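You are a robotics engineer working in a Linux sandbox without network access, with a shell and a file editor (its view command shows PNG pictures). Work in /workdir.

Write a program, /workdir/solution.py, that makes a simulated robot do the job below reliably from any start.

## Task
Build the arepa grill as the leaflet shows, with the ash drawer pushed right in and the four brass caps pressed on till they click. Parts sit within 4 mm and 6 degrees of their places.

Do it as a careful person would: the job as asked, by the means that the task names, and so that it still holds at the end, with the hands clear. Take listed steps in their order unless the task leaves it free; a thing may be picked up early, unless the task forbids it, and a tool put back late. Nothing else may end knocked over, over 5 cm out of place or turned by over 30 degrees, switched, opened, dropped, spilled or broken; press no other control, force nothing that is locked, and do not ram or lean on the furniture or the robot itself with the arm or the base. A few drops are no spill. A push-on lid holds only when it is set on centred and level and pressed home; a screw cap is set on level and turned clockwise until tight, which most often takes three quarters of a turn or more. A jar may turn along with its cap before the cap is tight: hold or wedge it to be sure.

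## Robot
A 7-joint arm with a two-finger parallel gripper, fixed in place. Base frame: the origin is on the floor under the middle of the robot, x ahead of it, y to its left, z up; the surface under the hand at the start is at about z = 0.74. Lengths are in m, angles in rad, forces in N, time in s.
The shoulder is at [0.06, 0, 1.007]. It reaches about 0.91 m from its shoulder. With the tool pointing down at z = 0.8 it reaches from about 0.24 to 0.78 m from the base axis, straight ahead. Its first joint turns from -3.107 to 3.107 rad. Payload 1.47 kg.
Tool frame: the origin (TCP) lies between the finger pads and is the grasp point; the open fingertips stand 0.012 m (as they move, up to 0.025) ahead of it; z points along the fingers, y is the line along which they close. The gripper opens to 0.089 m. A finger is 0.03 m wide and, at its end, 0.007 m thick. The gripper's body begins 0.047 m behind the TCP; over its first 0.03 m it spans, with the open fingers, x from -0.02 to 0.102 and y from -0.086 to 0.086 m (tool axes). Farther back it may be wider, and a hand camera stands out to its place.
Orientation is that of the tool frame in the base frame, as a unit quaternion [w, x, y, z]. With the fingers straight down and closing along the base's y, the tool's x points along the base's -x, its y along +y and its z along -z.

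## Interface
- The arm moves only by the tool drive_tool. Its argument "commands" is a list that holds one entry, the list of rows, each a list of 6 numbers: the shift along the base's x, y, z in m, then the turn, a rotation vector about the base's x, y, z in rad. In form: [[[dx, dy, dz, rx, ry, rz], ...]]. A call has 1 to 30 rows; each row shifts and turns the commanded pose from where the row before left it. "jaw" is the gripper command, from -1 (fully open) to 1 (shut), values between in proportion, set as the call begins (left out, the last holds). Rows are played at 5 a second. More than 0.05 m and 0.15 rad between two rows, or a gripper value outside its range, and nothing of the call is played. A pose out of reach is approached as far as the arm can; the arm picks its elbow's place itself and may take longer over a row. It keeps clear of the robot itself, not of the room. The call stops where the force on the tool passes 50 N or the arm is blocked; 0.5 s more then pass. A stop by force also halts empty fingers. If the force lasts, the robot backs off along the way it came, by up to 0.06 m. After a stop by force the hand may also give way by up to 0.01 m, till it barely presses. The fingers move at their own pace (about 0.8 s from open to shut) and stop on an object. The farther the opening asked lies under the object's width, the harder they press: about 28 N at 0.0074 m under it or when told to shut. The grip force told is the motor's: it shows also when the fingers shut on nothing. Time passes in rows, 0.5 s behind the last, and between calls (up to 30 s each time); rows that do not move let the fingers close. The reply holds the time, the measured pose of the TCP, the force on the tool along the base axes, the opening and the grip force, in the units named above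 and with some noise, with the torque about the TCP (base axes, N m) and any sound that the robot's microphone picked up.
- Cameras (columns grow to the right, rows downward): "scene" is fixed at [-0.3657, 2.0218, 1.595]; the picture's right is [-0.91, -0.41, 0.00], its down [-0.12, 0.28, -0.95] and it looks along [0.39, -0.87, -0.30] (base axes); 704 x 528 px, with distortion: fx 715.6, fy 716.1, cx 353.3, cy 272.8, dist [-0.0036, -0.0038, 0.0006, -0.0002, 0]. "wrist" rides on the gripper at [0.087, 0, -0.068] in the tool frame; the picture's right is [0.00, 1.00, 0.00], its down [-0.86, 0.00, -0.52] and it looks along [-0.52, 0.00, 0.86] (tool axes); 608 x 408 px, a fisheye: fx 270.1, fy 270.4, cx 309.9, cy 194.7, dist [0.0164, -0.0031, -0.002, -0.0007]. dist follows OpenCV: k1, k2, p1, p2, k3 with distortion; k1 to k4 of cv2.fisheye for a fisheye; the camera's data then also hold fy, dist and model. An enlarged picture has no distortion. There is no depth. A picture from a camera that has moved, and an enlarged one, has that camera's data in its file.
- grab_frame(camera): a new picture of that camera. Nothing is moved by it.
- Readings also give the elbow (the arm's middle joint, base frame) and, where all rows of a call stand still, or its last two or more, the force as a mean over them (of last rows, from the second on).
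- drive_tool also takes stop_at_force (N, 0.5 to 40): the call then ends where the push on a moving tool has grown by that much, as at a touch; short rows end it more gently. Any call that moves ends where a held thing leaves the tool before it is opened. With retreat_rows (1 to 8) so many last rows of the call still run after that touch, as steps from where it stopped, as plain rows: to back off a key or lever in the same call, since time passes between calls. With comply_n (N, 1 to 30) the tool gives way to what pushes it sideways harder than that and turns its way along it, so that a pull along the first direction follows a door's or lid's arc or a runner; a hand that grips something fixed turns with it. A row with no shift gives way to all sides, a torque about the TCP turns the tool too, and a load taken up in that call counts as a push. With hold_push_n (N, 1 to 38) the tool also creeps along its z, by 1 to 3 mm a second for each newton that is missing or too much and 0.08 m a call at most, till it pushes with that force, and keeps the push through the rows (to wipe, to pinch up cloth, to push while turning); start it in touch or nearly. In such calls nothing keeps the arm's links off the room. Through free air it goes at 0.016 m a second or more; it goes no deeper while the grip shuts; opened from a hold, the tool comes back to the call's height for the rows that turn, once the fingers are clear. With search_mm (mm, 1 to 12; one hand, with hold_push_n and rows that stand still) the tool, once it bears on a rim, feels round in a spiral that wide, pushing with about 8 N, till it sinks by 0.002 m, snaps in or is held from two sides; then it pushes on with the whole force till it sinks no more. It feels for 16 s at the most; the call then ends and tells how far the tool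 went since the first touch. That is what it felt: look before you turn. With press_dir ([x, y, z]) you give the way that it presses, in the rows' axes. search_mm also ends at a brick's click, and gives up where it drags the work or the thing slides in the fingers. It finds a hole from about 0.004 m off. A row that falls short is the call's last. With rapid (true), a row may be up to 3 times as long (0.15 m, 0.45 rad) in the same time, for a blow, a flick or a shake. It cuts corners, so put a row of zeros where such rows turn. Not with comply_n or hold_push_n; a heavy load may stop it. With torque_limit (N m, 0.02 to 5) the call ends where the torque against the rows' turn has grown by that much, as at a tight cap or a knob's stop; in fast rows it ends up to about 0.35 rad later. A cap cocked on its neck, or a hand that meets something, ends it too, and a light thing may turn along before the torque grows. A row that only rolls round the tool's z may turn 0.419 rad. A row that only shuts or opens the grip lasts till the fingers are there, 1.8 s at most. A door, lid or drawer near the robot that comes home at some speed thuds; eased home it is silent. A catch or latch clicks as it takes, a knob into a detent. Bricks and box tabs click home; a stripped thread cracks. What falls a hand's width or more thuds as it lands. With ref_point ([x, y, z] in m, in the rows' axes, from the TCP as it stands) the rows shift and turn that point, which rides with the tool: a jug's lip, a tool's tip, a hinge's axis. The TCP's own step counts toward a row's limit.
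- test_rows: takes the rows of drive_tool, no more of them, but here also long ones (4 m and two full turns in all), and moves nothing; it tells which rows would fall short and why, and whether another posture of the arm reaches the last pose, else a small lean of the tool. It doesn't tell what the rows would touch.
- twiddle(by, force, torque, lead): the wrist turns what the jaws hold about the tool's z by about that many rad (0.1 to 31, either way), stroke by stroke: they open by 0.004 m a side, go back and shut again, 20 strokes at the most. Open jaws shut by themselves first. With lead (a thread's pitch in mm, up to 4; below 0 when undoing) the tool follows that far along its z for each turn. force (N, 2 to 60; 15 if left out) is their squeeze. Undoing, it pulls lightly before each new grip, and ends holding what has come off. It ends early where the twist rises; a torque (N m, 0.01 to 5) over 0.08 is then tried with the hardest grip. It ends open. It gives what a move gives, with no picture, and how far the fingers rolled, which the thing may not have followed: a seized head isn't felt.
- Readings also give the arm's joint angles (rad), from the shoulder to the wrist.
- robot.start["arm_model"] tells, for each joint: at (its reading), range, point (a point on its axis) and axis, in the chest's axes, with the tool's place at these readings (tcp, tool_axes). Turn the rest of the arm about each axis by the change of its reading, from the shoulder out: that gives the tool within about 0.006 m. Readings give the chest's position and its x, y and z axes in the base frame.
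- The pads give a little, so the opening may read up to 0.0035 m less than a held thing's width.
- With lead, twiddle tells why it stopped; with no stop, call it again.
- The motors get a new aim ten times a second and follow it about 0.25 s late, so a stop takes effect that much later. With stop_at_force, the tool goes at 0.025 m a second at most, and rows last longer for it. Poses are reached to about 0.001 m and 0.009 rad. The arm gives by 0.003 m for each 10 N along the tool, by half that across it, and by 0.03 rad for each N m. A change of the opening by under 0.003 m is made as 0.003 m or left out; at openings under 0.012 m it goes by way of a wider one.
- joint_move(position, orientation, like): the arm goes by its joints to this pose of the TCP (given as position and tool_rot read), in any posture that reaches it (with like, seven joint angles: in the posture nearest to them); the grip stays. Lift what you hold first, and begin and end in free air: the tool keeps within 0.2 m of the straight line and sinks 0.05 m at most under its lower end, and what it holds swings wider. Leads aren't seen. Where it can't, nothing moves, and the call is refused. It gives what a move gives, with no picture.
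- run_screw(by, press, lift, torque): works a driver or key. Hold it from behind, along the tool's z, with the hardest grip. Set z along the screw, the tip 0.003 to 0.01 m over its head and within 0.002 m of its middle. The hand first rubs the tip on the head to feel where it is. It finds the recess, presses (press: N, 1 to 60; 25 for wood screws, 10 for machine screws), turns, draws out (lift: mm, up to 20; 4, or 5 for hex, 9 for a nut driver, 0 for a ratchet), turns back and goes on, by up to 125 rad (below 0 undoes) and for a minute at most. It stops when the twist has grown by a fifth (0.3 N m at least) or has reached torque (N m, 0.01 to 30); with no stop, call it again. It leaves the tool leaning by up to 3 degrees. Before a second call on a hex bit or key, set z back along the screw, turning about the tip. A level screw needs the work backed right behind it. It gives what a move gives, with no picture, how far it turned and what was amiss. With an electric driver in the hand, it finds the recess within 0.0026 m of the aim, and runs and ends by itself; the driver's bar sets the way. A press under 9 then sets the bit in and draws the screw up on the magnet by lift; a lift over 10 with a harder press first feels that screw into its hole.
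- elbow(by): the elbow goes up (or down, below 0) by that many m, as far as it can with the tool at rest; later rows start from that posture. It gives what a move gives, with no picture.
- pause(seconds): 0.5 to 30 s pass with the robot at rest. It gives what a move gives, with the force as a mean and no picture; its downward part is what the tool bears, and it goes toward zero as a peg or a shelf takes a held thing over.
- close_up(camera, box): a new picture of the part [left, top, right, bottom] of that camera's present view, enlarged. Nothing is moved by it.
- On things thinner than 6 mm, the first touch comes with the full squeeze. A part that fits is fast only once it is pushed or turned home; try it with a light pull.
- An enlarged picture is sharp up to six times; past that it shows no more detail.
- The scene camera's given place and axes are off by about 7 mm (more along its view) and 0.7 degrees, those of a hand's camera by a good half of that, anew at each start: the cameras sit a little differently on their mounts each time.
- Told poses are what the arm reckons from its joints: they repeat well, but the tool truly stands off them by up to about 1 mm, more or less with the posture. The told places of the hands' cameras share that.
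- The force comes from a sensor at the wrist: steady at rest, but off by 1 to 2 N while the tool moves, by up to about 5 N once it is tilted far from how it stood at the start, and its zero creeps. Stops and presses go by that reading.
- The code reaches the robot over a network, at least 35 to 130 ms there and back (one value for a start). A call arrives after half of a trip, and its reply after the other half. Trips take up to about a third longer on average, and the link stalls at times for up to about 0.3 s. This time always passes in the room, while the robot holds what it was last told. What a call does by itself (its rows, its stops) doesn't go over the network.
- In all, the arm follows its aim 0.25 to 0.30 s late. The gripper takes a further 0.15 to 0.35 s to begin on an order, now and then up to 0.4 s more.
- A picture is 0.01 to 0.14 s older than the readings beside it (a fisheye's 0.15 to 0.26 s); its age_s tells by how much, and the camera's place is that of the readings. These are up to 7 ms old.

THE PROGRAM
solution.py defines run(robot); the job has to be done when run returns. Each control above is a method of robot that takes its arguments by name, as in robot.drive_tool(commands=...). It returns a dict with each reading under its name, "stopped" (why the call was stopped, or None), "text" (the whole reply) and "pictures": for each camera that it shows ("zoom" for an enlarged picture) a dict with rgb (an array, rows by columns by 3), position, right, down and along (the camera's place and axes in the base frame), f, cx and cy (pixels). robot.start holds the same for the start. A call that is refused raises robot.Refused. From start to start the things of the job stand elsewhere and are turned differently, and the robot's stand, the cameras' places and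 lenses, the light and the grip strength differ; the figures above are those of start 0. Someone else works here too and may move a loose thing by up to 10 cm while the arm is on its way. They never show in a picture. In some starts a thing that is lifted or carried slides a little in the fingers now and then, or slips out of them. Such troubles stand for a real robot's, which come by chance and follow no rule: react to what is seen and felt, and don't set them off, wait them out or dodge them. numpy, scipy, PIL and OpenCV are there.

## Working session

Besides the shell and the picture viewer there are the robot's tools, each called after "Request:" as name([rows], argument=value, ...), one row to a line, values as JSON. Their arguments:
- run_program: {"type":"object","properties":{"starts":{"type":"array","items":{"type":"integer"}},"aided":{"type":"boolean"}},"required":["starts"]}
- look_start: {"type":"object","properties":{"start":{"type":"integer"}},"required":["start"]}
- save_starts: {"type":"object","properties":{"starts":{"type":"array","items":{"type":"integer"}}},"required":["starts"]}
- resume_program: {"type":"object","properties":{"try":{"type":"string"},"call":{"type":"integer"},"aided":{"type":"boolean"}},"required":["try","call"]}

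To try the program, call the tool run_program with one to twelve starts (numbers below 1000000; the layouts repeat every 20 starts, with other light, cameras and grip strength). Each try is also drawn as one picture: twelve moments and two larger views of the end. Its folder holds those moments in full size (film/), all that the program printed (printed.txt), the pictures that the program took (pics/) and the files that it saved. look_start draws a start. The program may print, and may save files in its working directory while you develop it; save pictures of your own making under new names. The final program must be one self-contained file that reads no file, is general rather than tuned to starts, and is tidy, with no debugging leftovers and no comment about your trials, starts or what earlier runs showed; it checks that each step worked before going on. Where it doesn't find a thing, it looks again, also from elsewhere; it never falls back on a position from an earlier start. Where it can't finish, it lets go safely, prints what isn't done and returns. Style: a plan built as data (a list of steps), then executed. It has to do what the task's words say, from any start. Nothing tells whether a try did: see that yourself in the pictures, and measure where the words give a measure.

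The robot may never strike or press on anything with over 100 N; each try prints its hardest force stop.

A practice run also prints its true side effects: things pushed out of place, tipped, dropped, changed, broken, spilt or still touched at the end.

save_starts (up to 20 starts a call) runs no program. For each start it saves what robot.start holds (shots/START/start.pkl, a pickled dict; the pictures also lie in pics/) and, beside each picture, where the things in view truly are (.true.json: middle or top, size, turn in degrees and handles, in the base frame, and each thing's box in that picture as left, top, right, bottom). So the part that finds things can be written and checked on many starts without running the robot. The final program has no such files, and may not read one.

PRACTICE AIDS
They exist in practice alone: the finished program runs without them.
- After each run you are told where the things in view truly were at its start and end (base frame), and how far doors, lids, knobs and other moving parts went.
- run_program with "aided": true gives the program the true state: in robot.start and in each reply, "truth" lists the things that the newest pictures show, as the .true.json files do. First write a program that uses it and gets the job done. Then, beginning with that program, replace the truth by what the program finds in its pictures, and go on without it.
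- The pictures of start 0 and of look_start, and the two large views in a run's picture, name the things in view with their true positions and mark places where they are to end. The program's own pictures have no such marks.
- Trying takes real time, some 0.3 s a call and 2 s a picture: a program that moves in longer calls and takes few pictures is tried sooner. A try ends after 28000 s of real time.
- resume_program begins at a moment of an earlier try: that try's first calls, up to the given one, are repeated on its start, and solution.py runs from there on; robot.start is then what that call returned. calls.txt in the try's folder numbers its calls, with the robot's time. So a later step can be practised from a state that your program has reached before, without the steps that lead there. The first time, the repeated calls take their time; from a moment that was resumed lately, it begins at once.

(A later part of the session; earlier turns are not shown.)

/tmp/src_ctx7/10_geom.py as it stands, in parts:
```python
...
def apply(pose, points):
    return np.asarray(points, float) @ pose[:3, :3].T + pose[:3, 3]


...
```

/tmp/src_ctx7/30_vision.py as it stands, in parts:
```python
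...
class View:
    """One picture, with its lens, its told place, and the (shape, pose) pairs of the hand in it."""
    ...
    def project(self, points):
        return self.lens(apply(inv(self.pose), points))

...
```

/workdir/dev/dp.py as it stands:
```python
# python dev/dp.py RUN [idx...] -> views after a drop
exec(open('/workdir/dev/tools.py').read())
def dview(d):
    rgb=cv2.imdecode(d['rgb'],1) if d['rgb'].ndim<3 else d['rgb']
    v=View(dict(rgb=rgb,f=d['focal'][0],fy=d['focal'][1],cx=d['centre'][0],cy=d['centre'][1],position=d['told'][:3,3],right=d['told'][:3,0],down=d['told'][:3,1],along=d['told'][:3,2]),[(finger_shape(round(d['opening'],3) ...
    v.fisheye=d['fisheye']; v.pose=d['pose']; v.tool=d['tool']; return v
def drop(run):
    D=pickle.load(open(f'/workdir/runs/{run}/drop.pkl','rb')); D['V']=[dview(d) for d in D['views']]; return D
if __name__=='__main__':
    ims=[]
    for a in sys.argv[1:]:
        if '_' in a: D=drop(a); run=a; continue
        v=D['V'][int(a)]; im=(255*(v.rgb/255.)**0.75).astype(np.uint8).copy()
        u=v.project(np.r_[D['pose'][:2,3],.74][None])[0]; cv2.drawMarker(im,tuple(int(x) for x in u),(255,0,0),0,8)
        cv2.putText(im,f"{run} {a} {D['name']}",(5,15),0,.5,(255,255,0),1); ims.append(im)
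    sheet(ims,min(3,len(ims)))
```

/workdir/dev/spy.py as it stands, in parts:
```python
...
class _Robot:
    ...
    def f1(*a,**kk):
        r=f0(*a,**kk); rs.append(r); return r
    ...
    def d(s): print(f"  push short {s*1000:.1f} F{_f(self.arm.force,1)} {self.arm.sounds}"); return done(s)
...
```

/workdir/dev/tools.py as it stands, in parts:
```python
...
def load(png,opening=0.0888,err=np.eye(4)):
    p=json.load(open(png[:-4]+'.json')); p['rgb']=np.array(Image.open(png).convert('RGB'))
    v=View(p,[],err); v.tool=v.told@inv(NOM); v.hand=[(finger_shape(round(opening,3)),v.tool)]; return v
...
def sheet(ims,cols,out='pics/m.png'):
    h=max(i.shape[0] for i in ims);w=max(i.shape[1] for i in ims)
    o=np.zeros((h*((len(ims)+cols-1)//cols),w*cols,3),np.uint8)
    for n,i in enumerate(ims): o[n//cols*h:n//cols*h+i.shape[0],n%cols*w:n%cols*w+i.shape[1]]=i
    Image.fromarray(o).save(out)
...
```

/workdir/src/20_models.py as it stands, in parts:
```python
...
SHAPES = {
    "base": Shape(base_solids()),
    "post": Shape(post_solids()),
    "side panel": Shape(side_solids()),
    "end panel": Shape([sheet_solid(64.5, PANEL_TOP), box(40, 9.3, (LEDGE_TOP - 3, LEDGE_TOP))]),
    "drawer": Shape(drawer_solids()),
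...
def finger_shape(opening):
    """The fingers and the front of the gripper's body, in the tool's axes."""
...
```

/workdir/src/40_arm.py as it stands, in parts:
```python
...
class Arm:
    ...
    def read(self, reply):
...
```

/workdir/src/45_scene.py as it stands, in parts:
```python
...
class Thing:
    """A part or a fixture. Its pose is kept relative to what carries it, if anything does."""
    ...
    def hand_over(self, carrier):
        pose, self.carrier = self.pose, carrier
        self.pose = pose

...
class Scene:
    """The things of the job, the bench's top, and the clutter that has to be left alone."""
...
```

```bash
cd /workdir; grep -h "LANDED" runs/016_*/printed.txt | head -3; for d in runs/016_*; do echo $d $(ls $d | grep fall | tr '\n' ' '); done; grep -c "elbow" runs/016_*/printed.txt | tr '\n' ' '; grep -h "elbow" runs/016_*/printed.txt | head -30; cat dev/tools.py
```

```text
  LANDED bar from [614 36 897] -> {'name': 'grill bar', 'centre': [0.587, -0.031, 0.853], 'size': [0.015, 0.16, 0.015], 'yaw': 62.0, 'tilt': 28, 'foot_top_z': [0.82, 0.886]}
  LANDED bar from [598 -25 893] -> {'name': 'grill bar', 'centre': [0.586, -0.062, 0.869], 'size': [0.015, 0.16, 0.015], 'yaw': 62.0, 'tilt': 12, 'foot_top_z': [0.853, 0.884]}
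  LANDED bar from [541 -338 791] -> None
runs/016_start40 fall01.pkl fall02.pkl fall03.pkl fall04.pkl fall05.pkl fall06.pkl fall07.pkl
runs/016_start41 fall01.pkl fall02.pkl fall03.pkl
runs/016_start42 fall01.pkl fall02.pkl fall03.pkl fall04.pkl fall05.pkl fall06.pkl
runs/016_start43 fall01.pkl fall02.pkl fall03.pkl fall04.pkl fall05.pkl
runs/016_start44 fall01.pkl fall02.pkl fall03.pkl fall04.pkl fall05.pkl fall06.pkl fall07.pkl fall08.pkl
runs/016_start46 fall01.pkl fall02.pkl fall03.pkl fall04.pkl fall05.pkl fall06.pkl fall07.pkl fall08.pkl fall09.pkl fall10.pkl
runs/016_start47 fall01.pkl fall02.pkl fall03.pkl fall04.pkl
runs/016_start50 fall01.pkl fall02.pkl fall03.pkl fall04.pkl fall06.pkl
runs/016_start53 fall01.pkl fall02.pkl fall03.pkl fall04.pkl fall05.pkl fall06.pkl fall07.pkl fall08.pkl
runs/016_start54
runs/016_start56 fall01.pkl fall02.pkl fall03.pkl fall04.pkl fall05.pkl fall06.pkl fall07.pkl fall08.pkl
runs/016_start58 fall01.pkl fall02.pkl fall03.pkl fall04.pkl fall05.pkl fall06.pkl fall07.pkl fall08.pkl fall10.pkl
runs/016_start40/printed.txt:3 runs/016_start41/printed.txt:4 runs/016_start42/printed.txt:2 runs/016_start43/printed.txt:1 runs/016_start44/printed.txt:2 runs/016_start46/printed.txt:1 runs/016_start47/printed.txt:2 runs/016_start50/printed.txt:4 runs/016_start53/printed.txt:3 runs/016_start54/printed.txt:2 runs/016_start56/printed.txt:4 runs/016_start58/printed.txt:5   elbow c10 1.5s [-38 -30 57 119 19 49 13] > [-9 -18 35 120 -5 47 30]
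  elbow c53 1.8s [-34 35 48 106 -32 53 24] > [7 25 2 108 -1 47 3]
  elbow c332 1.6s [-6 59 -49 88 46 22 6] > [-25 47 -25 91 -4 15 39]
  elbow c10 1.3s [-40 -32 58 119 21 50 12] > [-17 -20 41 120 0 47 26]
  elbow c19 1.5s [-64 37 72 94 -37 76 -69] > [-40 21 36 95 -13 68 -83]
  elbow c303 1.6s [112 65 -61 92 8 60 100] > [81 44 -17 90 -37 68 127]
  elbow c317 1.1s [-6 -44 -31 157 -9 51 136] > [-20 -40 -18 157 4 51 125]
  elbow c354 1.0s [-6 -48 -31 159 -12 52 139] > [-19 -43 -18 159 2 51 128]
  elbow c402 1.2s [-12 -35 -37 150 -38 36 28] > [-32 -30 -19 151 -19 31 14]
  elbow c10 1.5s [31 -25 -52 119 -10 48 -19] > [3 -17 -30 119 8 48 -32]
  elbow c29 2.5s [-19 -29 50 148 47 27 -34] > [-2 -23 34 149 30 21 -22]
  elbow c161 1.3s [-5 -38 33 147 27 53 -21] > [16 -33 15 148 12 49 -9]
  elbow c174 1.4s [14 -37 31 147 25 53 -20] > [38 -32 10 148 7 49 -6]
  elbow c91 1.5s [-49 49 48 85 -39 64 78] > [-35 41 27 86 -20 58 68]
  elbow c301 2.5s [45 -61 -62 146 -54 63 -175] > [45 -61 -62 146 -54 63 -175]
  elbow c10 1.6s [-38 -30 56 119 18 49 13] > [-8 -18 34 120 -6 48 30]
  elbow c25 12.5s [-38 30 54 119 -33 48 24] > [-23 23 37 120 -20 43 15]
  elbow c75 2.7s [-54 -39 32 147 21 69 -19] > [-36 -35 17 148 11 66 -10]
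  elbow c281 2.9s [-113 38 141 149 -45 57 -107] > [-115 37 142 149 -43 56 -108]
  elbow c142 4.8s [-19 -36 34 151 30 45 -23] > [5 -30 12 152 10 40 -8]
  elbow c274 1.3s [-12 -35 39 149 39 35 -28] > [6 -30 23 151 22 29 -16]
  elbow c407 1.4s [-19 -36 37 150 33 44 -24] > [-2 -31 22 151 18 40 -14]
  elbow c27 3.8s [-19 -33 46 151 48 29 -35] > [-4 -28 32 153 33 23 -24]
  elbow c707 2.5s [-52 -29 46 149 45 27 -33] > [-28 -23 23 151 22 20 -16]
  elbow c10 1.5s [-30 -25 51 119 10 48 18] > [-6 -17 32 119 -6 48 30]
  elbow c134 5.6s [-34 -34 36 151 33 39 -24] > [-13 -29 16 153 13 34 -10]
  elbow c387 1.4s [51 -34 -33 136 -19 74 -10] > [24 -28 -12 137 -6 71 -22]
  elbow c435 2.4s [-94 85 70 72 -50 29 -37] > [-66 58 18 72 48 29 -91]
  elbow c10 1.3s [-40 -32 58 119 21 50 11] > [-19 -20 43 119 1 47 26]
  elbow c25 11.1s [-35 54 47 78 -41 65 20] > [-8 43 7 80 -5 57 2]
import glob,json,pickle,sys
from PIL import Image
for _f in sorted(glob.glob('/workdir/src/*.py')): exec(open(_f).read())
np.set_printoptions(precision=4,suppress=True,linewidth=160)
NOM=shift(0.0868,0,-0.0671); NOM[:3,:3]=np.array([[0,1,0],[-.8561,0,-.5169],[-.5169,0,.8561]]).T
def load(png,opening=0.0888,err=np.eye(4)):
    p=json.load(open(png[:-4]+'.json')); p['rgb']=np.array(Image.open(png).convert('RGB'))
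    v=View(p,[],err); v.tool=v.told@inv(NOM); v.hand=[(finger_shape(round(opening,3)),v.tool)]; return v
def V(p,T,o,err=np.eye(4)):
    v=View(p,[(finger_shape(round(o,3)),T)],err); v.tool=T; return v
def draw(view,things,others=(),k=1.5,crop=None):
    im=(255*(view.rgb/255.)**0.7).astype(np.uint8); im=cv2.resize(im,None,fx=k,fy=k,interpolation=cv2.INTER_CUBIC)
    for i,(s,p) in enumerate(things):
        t=Trace(view,s,p,list(others)+[x for j,x in enumerate(things) if j!=i])
        if not len(t.local): continue
        sure,place=t.scan(5); b=(sure*(np.abs(place)<1.5)).max(axis=1)
        for u,bb,tg in zip(t.pixels,b,t.tangent):
            a=((u+.5)*k-.5)
            cv2.line(im,tuple(np.rint((a-tg*1.5)*16).astype(int)),tuple(np.rint((a+tg*1.5)*16).astype(int)),(0,255,0) if bb>.25 else (255,0,0),1,cv2.LINE_AA,4)
    return im
def sheet(ims,cols,out='pics/m.png'):
    h=max(i.shape[0] for i in ims);w=max(i.shape[1] for i in ims)
    o=np.zeros((h*((len(ims)+cols-1)//cols),w*cols,3),np.uint8)
    for n,i in enumerate(ims): o[n//cols*h:n//cols*h+i.shape[0],n%cols*w:n%cols*w+i.shape[1]]=i
    Image.fromarray(o).save(out)
def pfit(build,dims,free,poses,views,pspread,err=np.eye(4),espread=np.zeros(6),perview=np.zeros(6),blurs=(4,4,3,3,2,2,1.5,1,1,.8),others=(),which=None):
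    """parametric fit. poses: list of object poses; which: list of (view idx,pose idx)"""
    dims=dict(dims); poses=[p.copy() for p in poses]; pv=np.zeros((len(views),6))
    which=which or [(i,j) for i in range(len(views)) for j in range(len(poses))]
    for blur in blurs:
        sh=Shape(build(**dims))
        for v,d in zip(views,pv): v.pose=v.told@err@twist(d)
        tr=[(i,j,Trace(views[i],sh,poses[j],list(others)+[(sh,p) for jj,p in enumerate(poses) if jj!=j and (i,jj) in which])) for i,j in which]
        tr=[x for x in tr if len(x[2].local)]
        sp=np.r_[np.ones(len(free))*2,np.tile(pspread,len(poses)),espread,np.tile(perview,len(views))]
        a=len(free);b=a+6*len(poses)
        def off(x):
            d=dict(dims)
            for n,v in zip(free,x): d[n]+=v
            C=np.vstack(build(**d))*MM; o=[]
            for i,j,t in tr:
                e=C[sh.edges[t.edge]]; t.local=e[:,0]+(e[:,1]-e[:,0])*t.fraction[:,None]
                o.append(t.offsets(inv(views[i].told@err@twist(x[b:b+6])@twist(pv[i]+x[b+6+6*i:b+12+6*i]))@poses[j]@twist(x[a+6*j:a+6*j+6])))
            return np.concatenate(o)
        fr=np.flatnonzero(sp); J=np.column_stack([off(np.eye(len(sp))[i]*sp[i]*.01)/.01 for i in fr])
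        sure,place=(np.vstack(p) for p in zip(*(t.scan(int(3*blur)+2) for _,_,t in tr)))
        pull=sure*np.exp(-place**2/2/blur**2); n=pull.argmax(1); r=np.arange(len(n)); w=pull[r,n]; m=place[r,n]
        cur=np.r_[np.zeros(b+6),pv.ravel()][fr]/sp[fr]
        H=(J.T*w)@J+np.eye(len(fr)); x=np.zeros(len(sp)); x[fr]=np.linalg.solve(H,J.T@(w*m)-cur)*sp[fr]
        for nn,v in zip(free,x): dims[nn]+=v
        poses=[p@twist(x[a+6*j:a+6*j+6]) for j,p in enumerate(poses)]; err=err@twist(x[b:b+6]); pv+=x[b+6:].reshape(-1,6)
    for v,d in zip(views,pv): v.pose=v.told@err@twist(d)
    sd=np.sqrt(np.diag(np.linalg.inv(H)))[:a]*2*.5
    print(' '.join(f'{k}={dims[k]:.2f}({s:.2f})' for k,s in zip(free,sd)),'| rms %.2f w %.2f n %d'%(np.sqrt((w*m*m).sum()/w.sum()),w.mean(),len(w)))
    for p in poses: print('  pose',p[:3,3],Rotation.from_matrix(p[:3,:3]).as_euler('xyz',degrees=True).round(2))
    return dims,poses,err
def m6(n,err=None):
    global _m6
    if '_m6' not in globals(): _m6=pickle.load(open('/workdir/data/m6.pkl','rb'))
    p,s=_m6[n]; q=s['tool_rot']; T=shift(*s['position']); T[:3,:3]=Rotation.from_quat(q[1:]+q[:1]).as_matrix()
    return V(p,T,s['grip_width'],np.load('/workdir/dev/err6.npy') if err is None else err)
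import inspect
dd=lambda f:{k:float(v.default) for k,v in inspect.signature(f).parameters.items()}
def bp(v,u,P,axis,val):
    C=inv(P)@v.pose; r=C[:3,:3]@np.r_[(np.array(u)-v.centre)/v.focal,1]; e=C[:3,3]; return ((e+r*(val*MM-e[axis])/r[axis])/MM).round(1).tolist()
def state(run,call=None):
    fs=sorted(glob.glob(f'/workdir/runs/{run}/state_*.pkl')); f=fs[-1] if call is None else f'/workdir/runs/{run}/state_{call:04d}.pkl'
    d=pickle.load(open(f,'rb')); sc=Scene(d['height']); sc.to_edge=d['edge'].astype(float); sc.to_clutter=d['clutter'].astype(float)
    sc.things=[Thing(n,P) for n,P,c in d['things']]
    for t,(n,P,c) in zip(sc.things,d['things']):
        if isinstance(c,int): t.hand_over(sc.things[c])
    return sc
def plot(sc,masks=()):
    im=np.zeros(sc.to_edge.shape+(3,),np.uint8); im[sc.to_edge>0]=60; im[sc.to_clutter<0]=(200,200,0)
    for m,c in masks: im[m]=c
    im[sc.cover(sc.things)]+=np.array((90,50,0),np.uint8); return np.ascontiguousarray(im[0:340,30:650][::-1,::-1])
def calls(run):
    out={}
    for b in open(f'/workdir/runs/{run}/texts.txt').read().split('\n--'):
        L=b.lstrip('-').splitlines(); d=dict(l.split(': ',1) for l in L[1:] if ': ' in l); d['head']=L[0]
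        if 'tool_rot' in d:
            q=eval(d['tool_rot']); T=shift(*eval(d['position'])); T[:3,:3]=Rotation.from_quat(q[1:]+q[:1]).as_matrix(); d['T']=T; d['J']=np.array(eval(d['joint angles']))
        out[int(L[0].split()[0])]=d
    return out
```

```bash
cd /workdir; cat > dev/fl.py <<'EOF'
# falls: python dev/fl.py [name] -> list;  fall(tag) loads one
exec(open('/workdir/dev/dp.py').read().split("if __name__")[0])
FALLS=sorted(glob.glob('/workdir/runs/01[6-9]_*/fall*.pkl')+glob.glob('/workdir/runs/0[2-9]*/fall*.pkl'))
tag=lambda f:f.split('start')[1].replace('/fall','.')[:-4]
def fall(t):
    f=[f for f in FALLS if tag(f)==t][-1]; D=pickle.load(open(f,'rb')); D['V']=[dview(d) for d in D['views']]
    sc=Scene(D['height']); sc.to_edge=D['edge'].astype(float); sc.to_clutter=D['clutter'].astype(float)
    sc.things=[Thing(n,P) for n,P,c in D['things']]
    for t,(n,P,c) in zip(sc.things,D['things']):
        if isinstance(c,int): t.hand_over(sc.things[c])
    D['scene']=sc; return D
if __name__=='__main__':
    for f in FALLS:
        D=pickle.load(open(f,'rb')); t=D['true']; c=apply(D['pose'],SHAPES[D['name']].middle)
        print(tag(f),D['name'],(c*1000).round().astype(int),None if t is None else ((np.array(t['centre'])-[c[0],c[1],.74])*1000).round().astype(int), t and (t['yaw'],t['tilt']))
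EOF
python dev/fl.py | sort -k2,3 -s | awk '{$1=$1};1' | column -c 200
```

```text
bash: column: command not found
```

```bash
cd /workdir; python dev/fl.py | sort -k2,2 -s | awk '{$1=$1};1'
```

```text
40.01 bar [614 36 897] [-27 -67 113] (62.0, 28)
40.02 bar [598 -25 893] [-12 -37 129] (62.0, 12)
40.03 bar [ 541 -338 791] None None
41.01 bar [ 479 -332 798] [ -1 -29 22] (5.0, 57)
41.02 bar [ 530 -467 795] [ 7 -1 27] (-5.0, 12)
41.03 bar [ 587 -445 789] [-117 81 20] (9.0, 35)
42.01 bar [ 426 -290 799] [-11 -55 21] (19.0, 50)
42.02 bar [ 500 -289 844] [ 3 -17 8] (-136.0, 114)
42.03 bar [ 514 -388 790] [ 16 109 8] (44.0, 39)
43.01 bar [506 -95 900] [ 15 -99 8] (25.0, 47)
43.02 bar [ 557 -122 903] [ -72 -102 14] (102.0, 11)
43.03 bar [ 587 -153 901] None None
46.07 bar [531 88 894] [ 9 -41 25] (-75.0, 176)
46.08 bar [ 450 -179 798] [ -8 -26 8] (43.0, 39)
47.01 bar [ 469 -304 870] [-11 -38 8] (38.0, 13)
47.02 bar [ 525 -324 864] [69 6 8] (-146.0, 167)
47.03 bar [ 548 -434 791] None None
50.01 bar [ 453 -180 843] [-10 -34 20] (-11.0, 48)
50.02 bar [540 -10 900] [-59 -94 8] (73.0, 52)
50.03 bar [ 536 -309 792] None None
53.07 bar [559 -76 799] [ -7 -39 25] (67.0, 11)
53.08 bar [584 6 893] [ -2 -17 25] (64.0, 83)
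58.07 bar [556 46 893] [-273 -89 -708] (107.0, 155)
58.08 bar [ 545 -211 800] [ -3 -27 8] (35.0, 21)
40.04 cap [710 77 906] None None
40.05 cap [ 563 -158 896] None None
40.06 cap [ 494 -159 881] None None
40.07 cap [ 492 -137 896] None None
42.04 cap [ 376 -141 836] None None
42.05 cap [ 669 -157 906] None None
42.06 cap [ 422 -129 869] None None
43.04 cap [591 56 905] None None
43.05 cap [ 454 -259 829] None None
46.09 cap [483 7 785] None None
46.10 cap [637 -63 881] None None
47.04 cap [592 -29 906] None None
50.04 cap [482 3 906] None None
50.06 cap [ 424 -123 825] None None
58.10 cap [499 84 802] None None
44.07 drawer [ 524 -126 876] [-41 -27 31] (-79.0, 17)
56.07 drawer [ 402 -196 804] [ 6 -16 35] (47.0, 13)
44.05 end panel [501 192 912] [-25 85 29] (-92.0, 90)
44.06 end panel [543 225 836] [-6 44 57] (-90.0, 3)
46.06 end panel [481 315 835] [ 1 -1 57] (-90.0, 3)
53.06 end panel [610 193 834] [17 7 29] (-89.0, 81)
56.05 end panel [390 59 944] [-11 22 25] (-85.0, 69)
56.06 end panel [511 -79 945] [ 0 34 28] (-132.0, 99)
58.06 end panel [577 146 833] [ 14 -22 33] (-147.0, 84)
44.08 grate [ 574 -100 919] [ 30 -29 50] (84.0, 18)
56.08 grate [471 -70 919] [ 35 -42 65] (111.0, 15)
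44.01 post [440 125 856] [-37 -31 14] (-93.0, 93)
44.02 post [490 12 856] [ 52 -17 28] (13.0, 95)
46.01 post [421 213 855] [-36 15 73] (-90.0, 0)
46.02 post [626 6 856] [-13 -11 28] (-64.0, 84)
46.03 post [387 326 855] [-2 10 73] (-90.0, 0)
46.04 post [456 169 854] [-30 -20 14] (137.0, 93)
53.01 post [546 168 857] [-11 10 73] (-90.0, 0)
53.02 post [573 144 855] [-2 26 21] (-31.0, 90)
53.03 post [515 132 856] [-73 90 11] (-9.0, 90)
53.04 post [539 107 858] [49 29 19] (-47.0, 81)
56.01 post [360 162 856] [-60 15 11] (153.0, 90)
56.02 post [393 281 855] [-55 115 11] (78.0, 90)
58.01 post [604 106 857] [ 0 25 11] (-88.0, 90)
58.02 post [ 678 -104 855] [ 26 -31 33] (108.0, 113)
58.03 post [531 273 859] [ 4 13 73] (-92.0, 0)
58.04 post [541 85 854] [-69 141 11] (-58.0, 90)
44.03 side panel [634 19 944] [ 6 -25 23] (148.0, 80)
44.04 side panel [614 200 834] [-22 35 34] (-109.0, 77)
46.05 side panel [622 78 911] [25 38 23] (145.0, 90)
53.05 side panel [733 236 907] [ 7 34 35] (-90.0, 59)
56.03 side panel [528 78 944] [-34 49 18] (138.0, 90)
56.04 side panel [634 259 835] [ 8 6 57] (-90.0, 3)
58.05 side panel [689 121 912] [ 72 -27 7] (-166.0, 97)
```

```bash
cd /workdir; cat > dev/f1.py <<'EOF'
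# python dev/f1.py view tag tag ... -> sheet
exec(open('/workdir/dev/fl.py').read().split("if __name__")[0])
ims=[]
for a in sys.argv[2:]:
    D=fall(a)
    for k in sys.argv[1]:
        v=D['V'][int(k)]; im=(255*(v.rgb/255.)**0.75).astype(np.uint8).copy()
        if int(k)>2: im=cv2.resize(im,(608,int(608*im.shape[0]/im.shape[1])))[:460] if 0 else im
        if D['true']: cv2.drawMarker(im,tuple(int(x) for x in v.project(np.array([D['true']['centre']]))[0]),(255,0,0),0,8)
        cv2.putText(im,f"{a} {D['name']}",(5,15),0,.5,(255,255,0),1); ims.append(im)
sheet(ims,3)
EOF
python dev/f1.py 1 44.01 44.02 46.02 53.04 58.02 41.01 50.01 40.01 44.05
```

```text
Traceback (most recent call last):
  File "/workdir/dev/f1.py", line 2, in <module>
    exec(open('/workdir/dev/fl.py').read().split("if __name__")[0])
    ~~~~^^^^^^^^^^^^^^^^^^^^^^^^^^^^^^^^^^^^^^^^^^^^^^^^^^^^^^^^^^^
  File "<string>", line 2
    exec(open('/workdir/dev/dp.py').read().split("
                                                 ^
SyntaxError: unterminated string literal (detected at line 2)
```

View /workdir/pics/m.png

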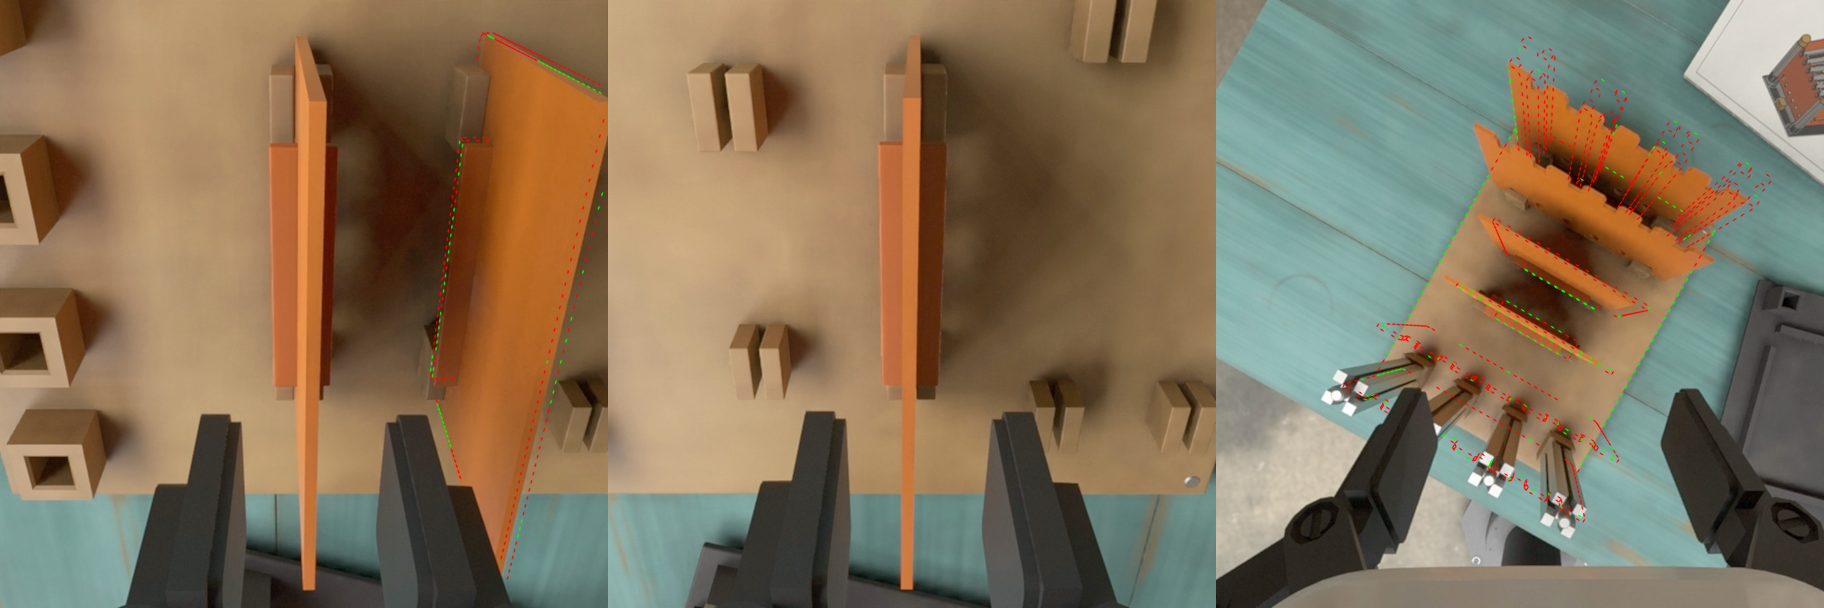

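```bash
cd /workdir; python - <<'EOF'
s=open('dev/fl.py').read()
a,b=s.split("if __name__=='__main__':\n")
a=a.replace('''exec(open('/workdir/dev/dp.py').read().split("if __name__")[0])''','''exec(open('/workdir/dev/tools.py').read())
def dview(d):
    rgb=cv2.imdecode(d['rgb'],1) if d['rgb'].ndim<3 else d['rgb']
    v=View(dict(rgb=rgb,f=d['focal'][0],fy=d['focal'][1],cx=d['centre'][0],cy=d['centre'][1],position=d['told'][:3,3],right=d['told'][:3,0],down=d['told'][:3,1],along=d['told'][:3,2]),[(finger_shape(round(d['opening'],3)),d['tool'])],np.eye(4))
    v.fisheye=d['fisheye']; v.pose=d['pose']; v.tool=d['tool']; return v''')
open('dev/fl.py','w').write(a)
EOF
sed -i "s#^exec(open('/workdir/dev/fl.py').*#exec(open('/workdir/dev/fl.py').read())#" dev/f1.py
python dev/f1.py 1 44.01 44.02 46.02 53.04 58.02 41.01 50.01 40.01 44.05
```

```text
(no output)
```

View /workdir/pics/m.png

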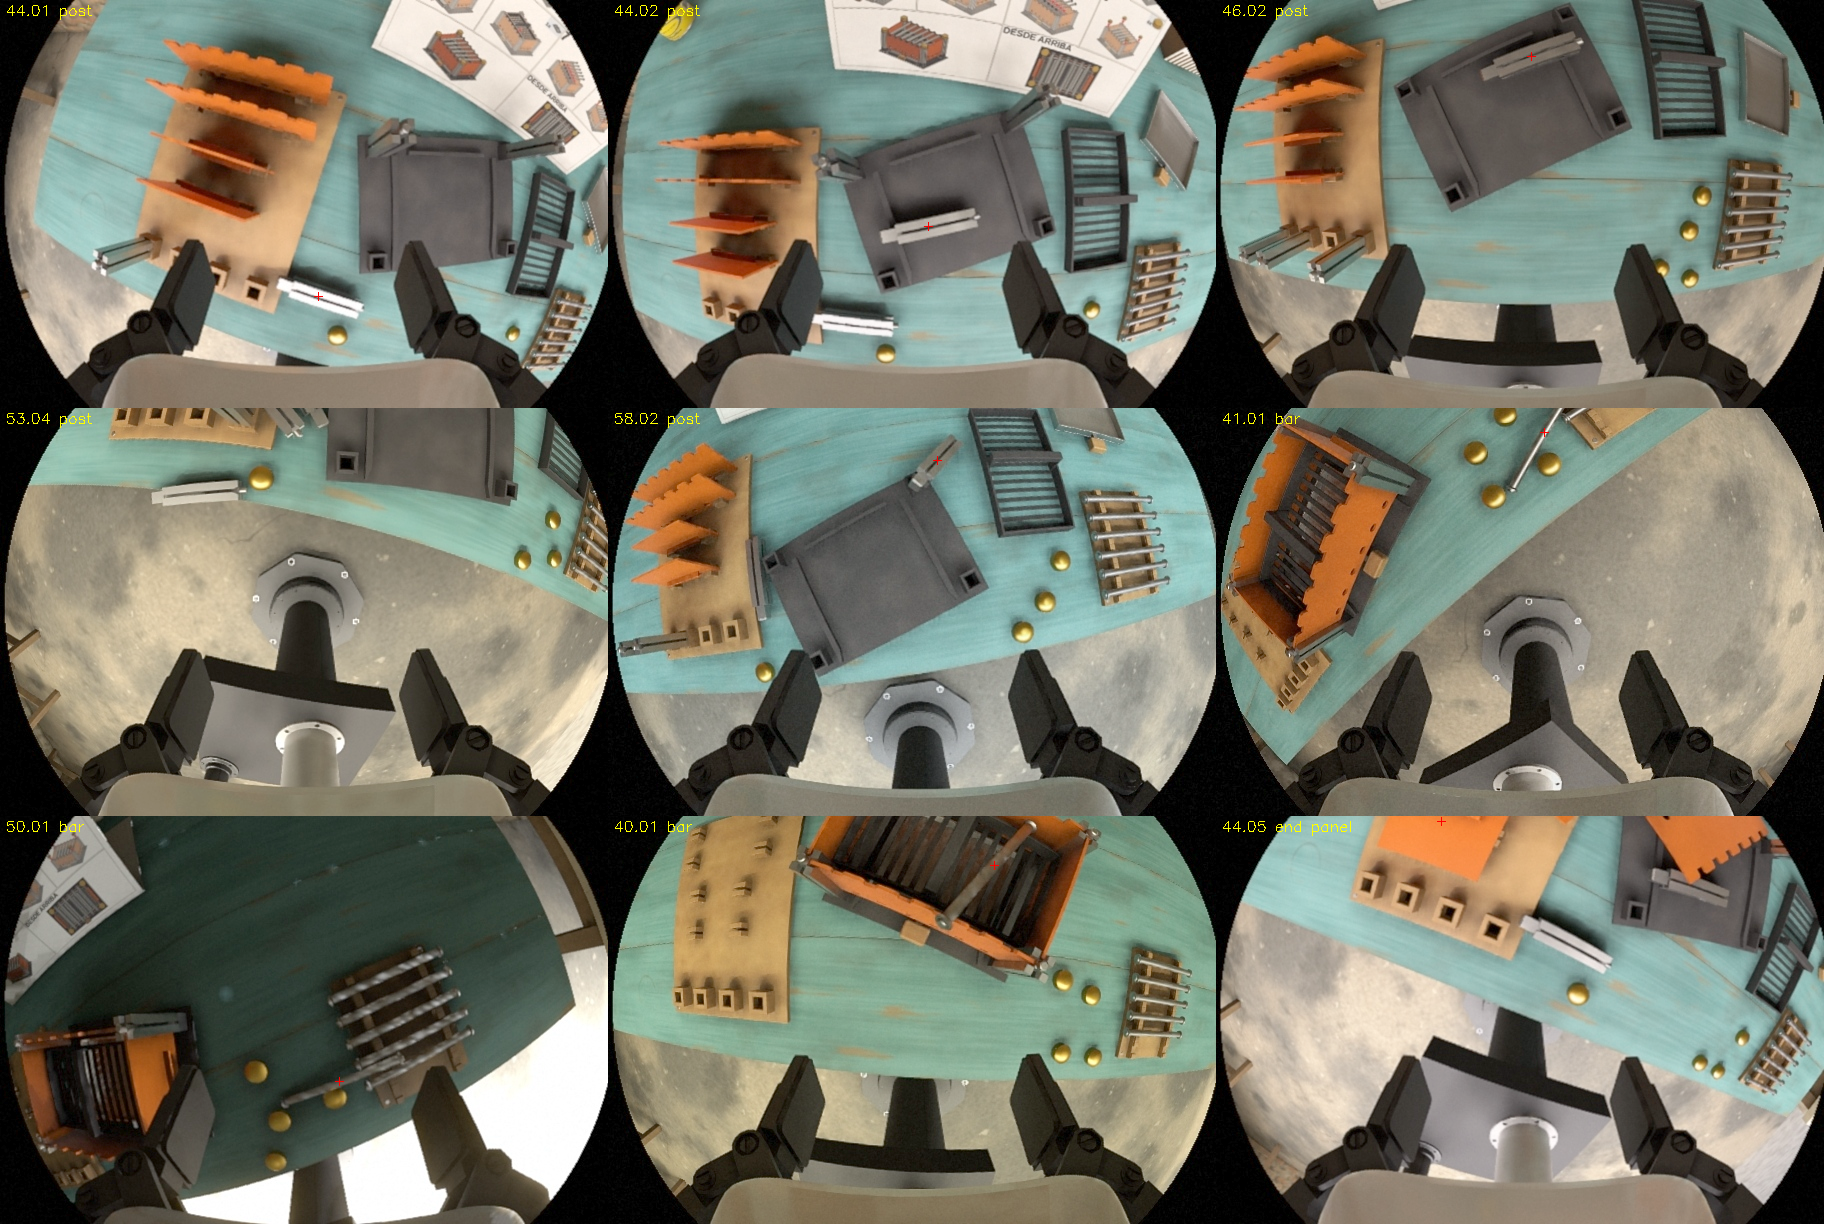

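```bash
cd /workdir; python dev/f1.py 0 40.07 42.06 43.05 46.10 47.04 50.06 58.10 44.07 56.07
```

```text
(no output)
```

View /workdir/pics/m.png

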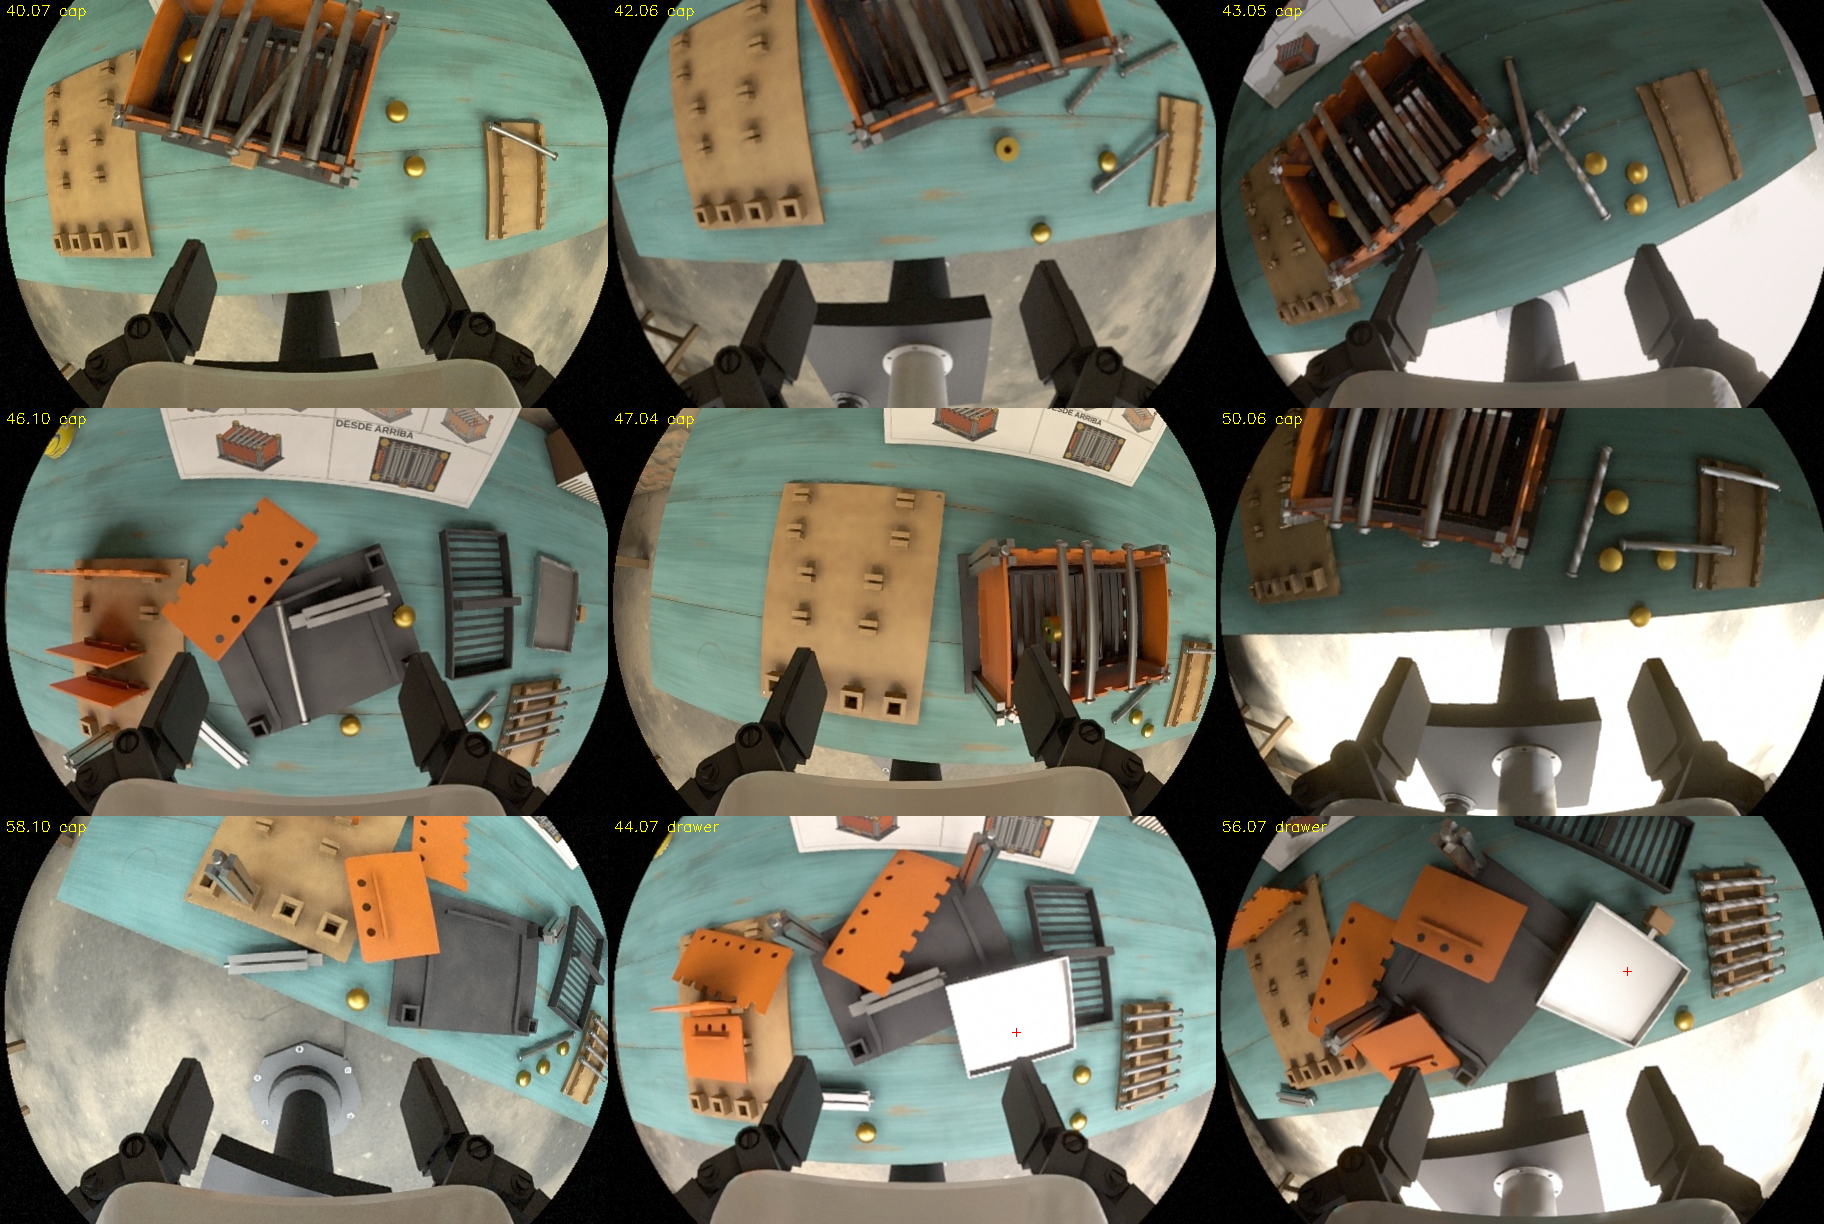

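```bash
cd /workdir; cat dev/ed.py; rm -rf /tmp/src_ctx8; cp -r src /tmp/src_ctx8
```

```text
def sub(f,a,b,n=1):
    f={'G':'src/10_geom.py','M':'src/20_models.py','V':'src/30_vision.py','B':'src/35_bench.py','F':'src/37_search.py','A':'src/40_arm.py','S':'src/45_scene.py','J':'src/50_job.py','spy':'dev/spy.py'}.get(f,f)
    s=open('/workdir/'+f).read(); assert s.count(a)>=1,(f,a); assert n==0 or s.count(a)==1,('ambiguous',f,a)
    open('/workdir/'+f,'w').write(s.replace(a,b))
def cut(f,a,b,new):
    p='/workdir/'+{'G':'src/10_geom.py','M':'src/20_models.py','V':'src/30_vision.py','B':'src/35_bench.py','F':'src/37_search.py','F':'src/37_search.py','A':'src/40_arm.py','S':'src/45_scene.py','J':'src/50_job.py','spy':'dev/spy.py'}.get(f,f)
    s=open(p).read(); i=s.index(a); j=s.index(b,i+1) if b else len(s); open(p,'w').write(s[:i]+new+s[j:])
```

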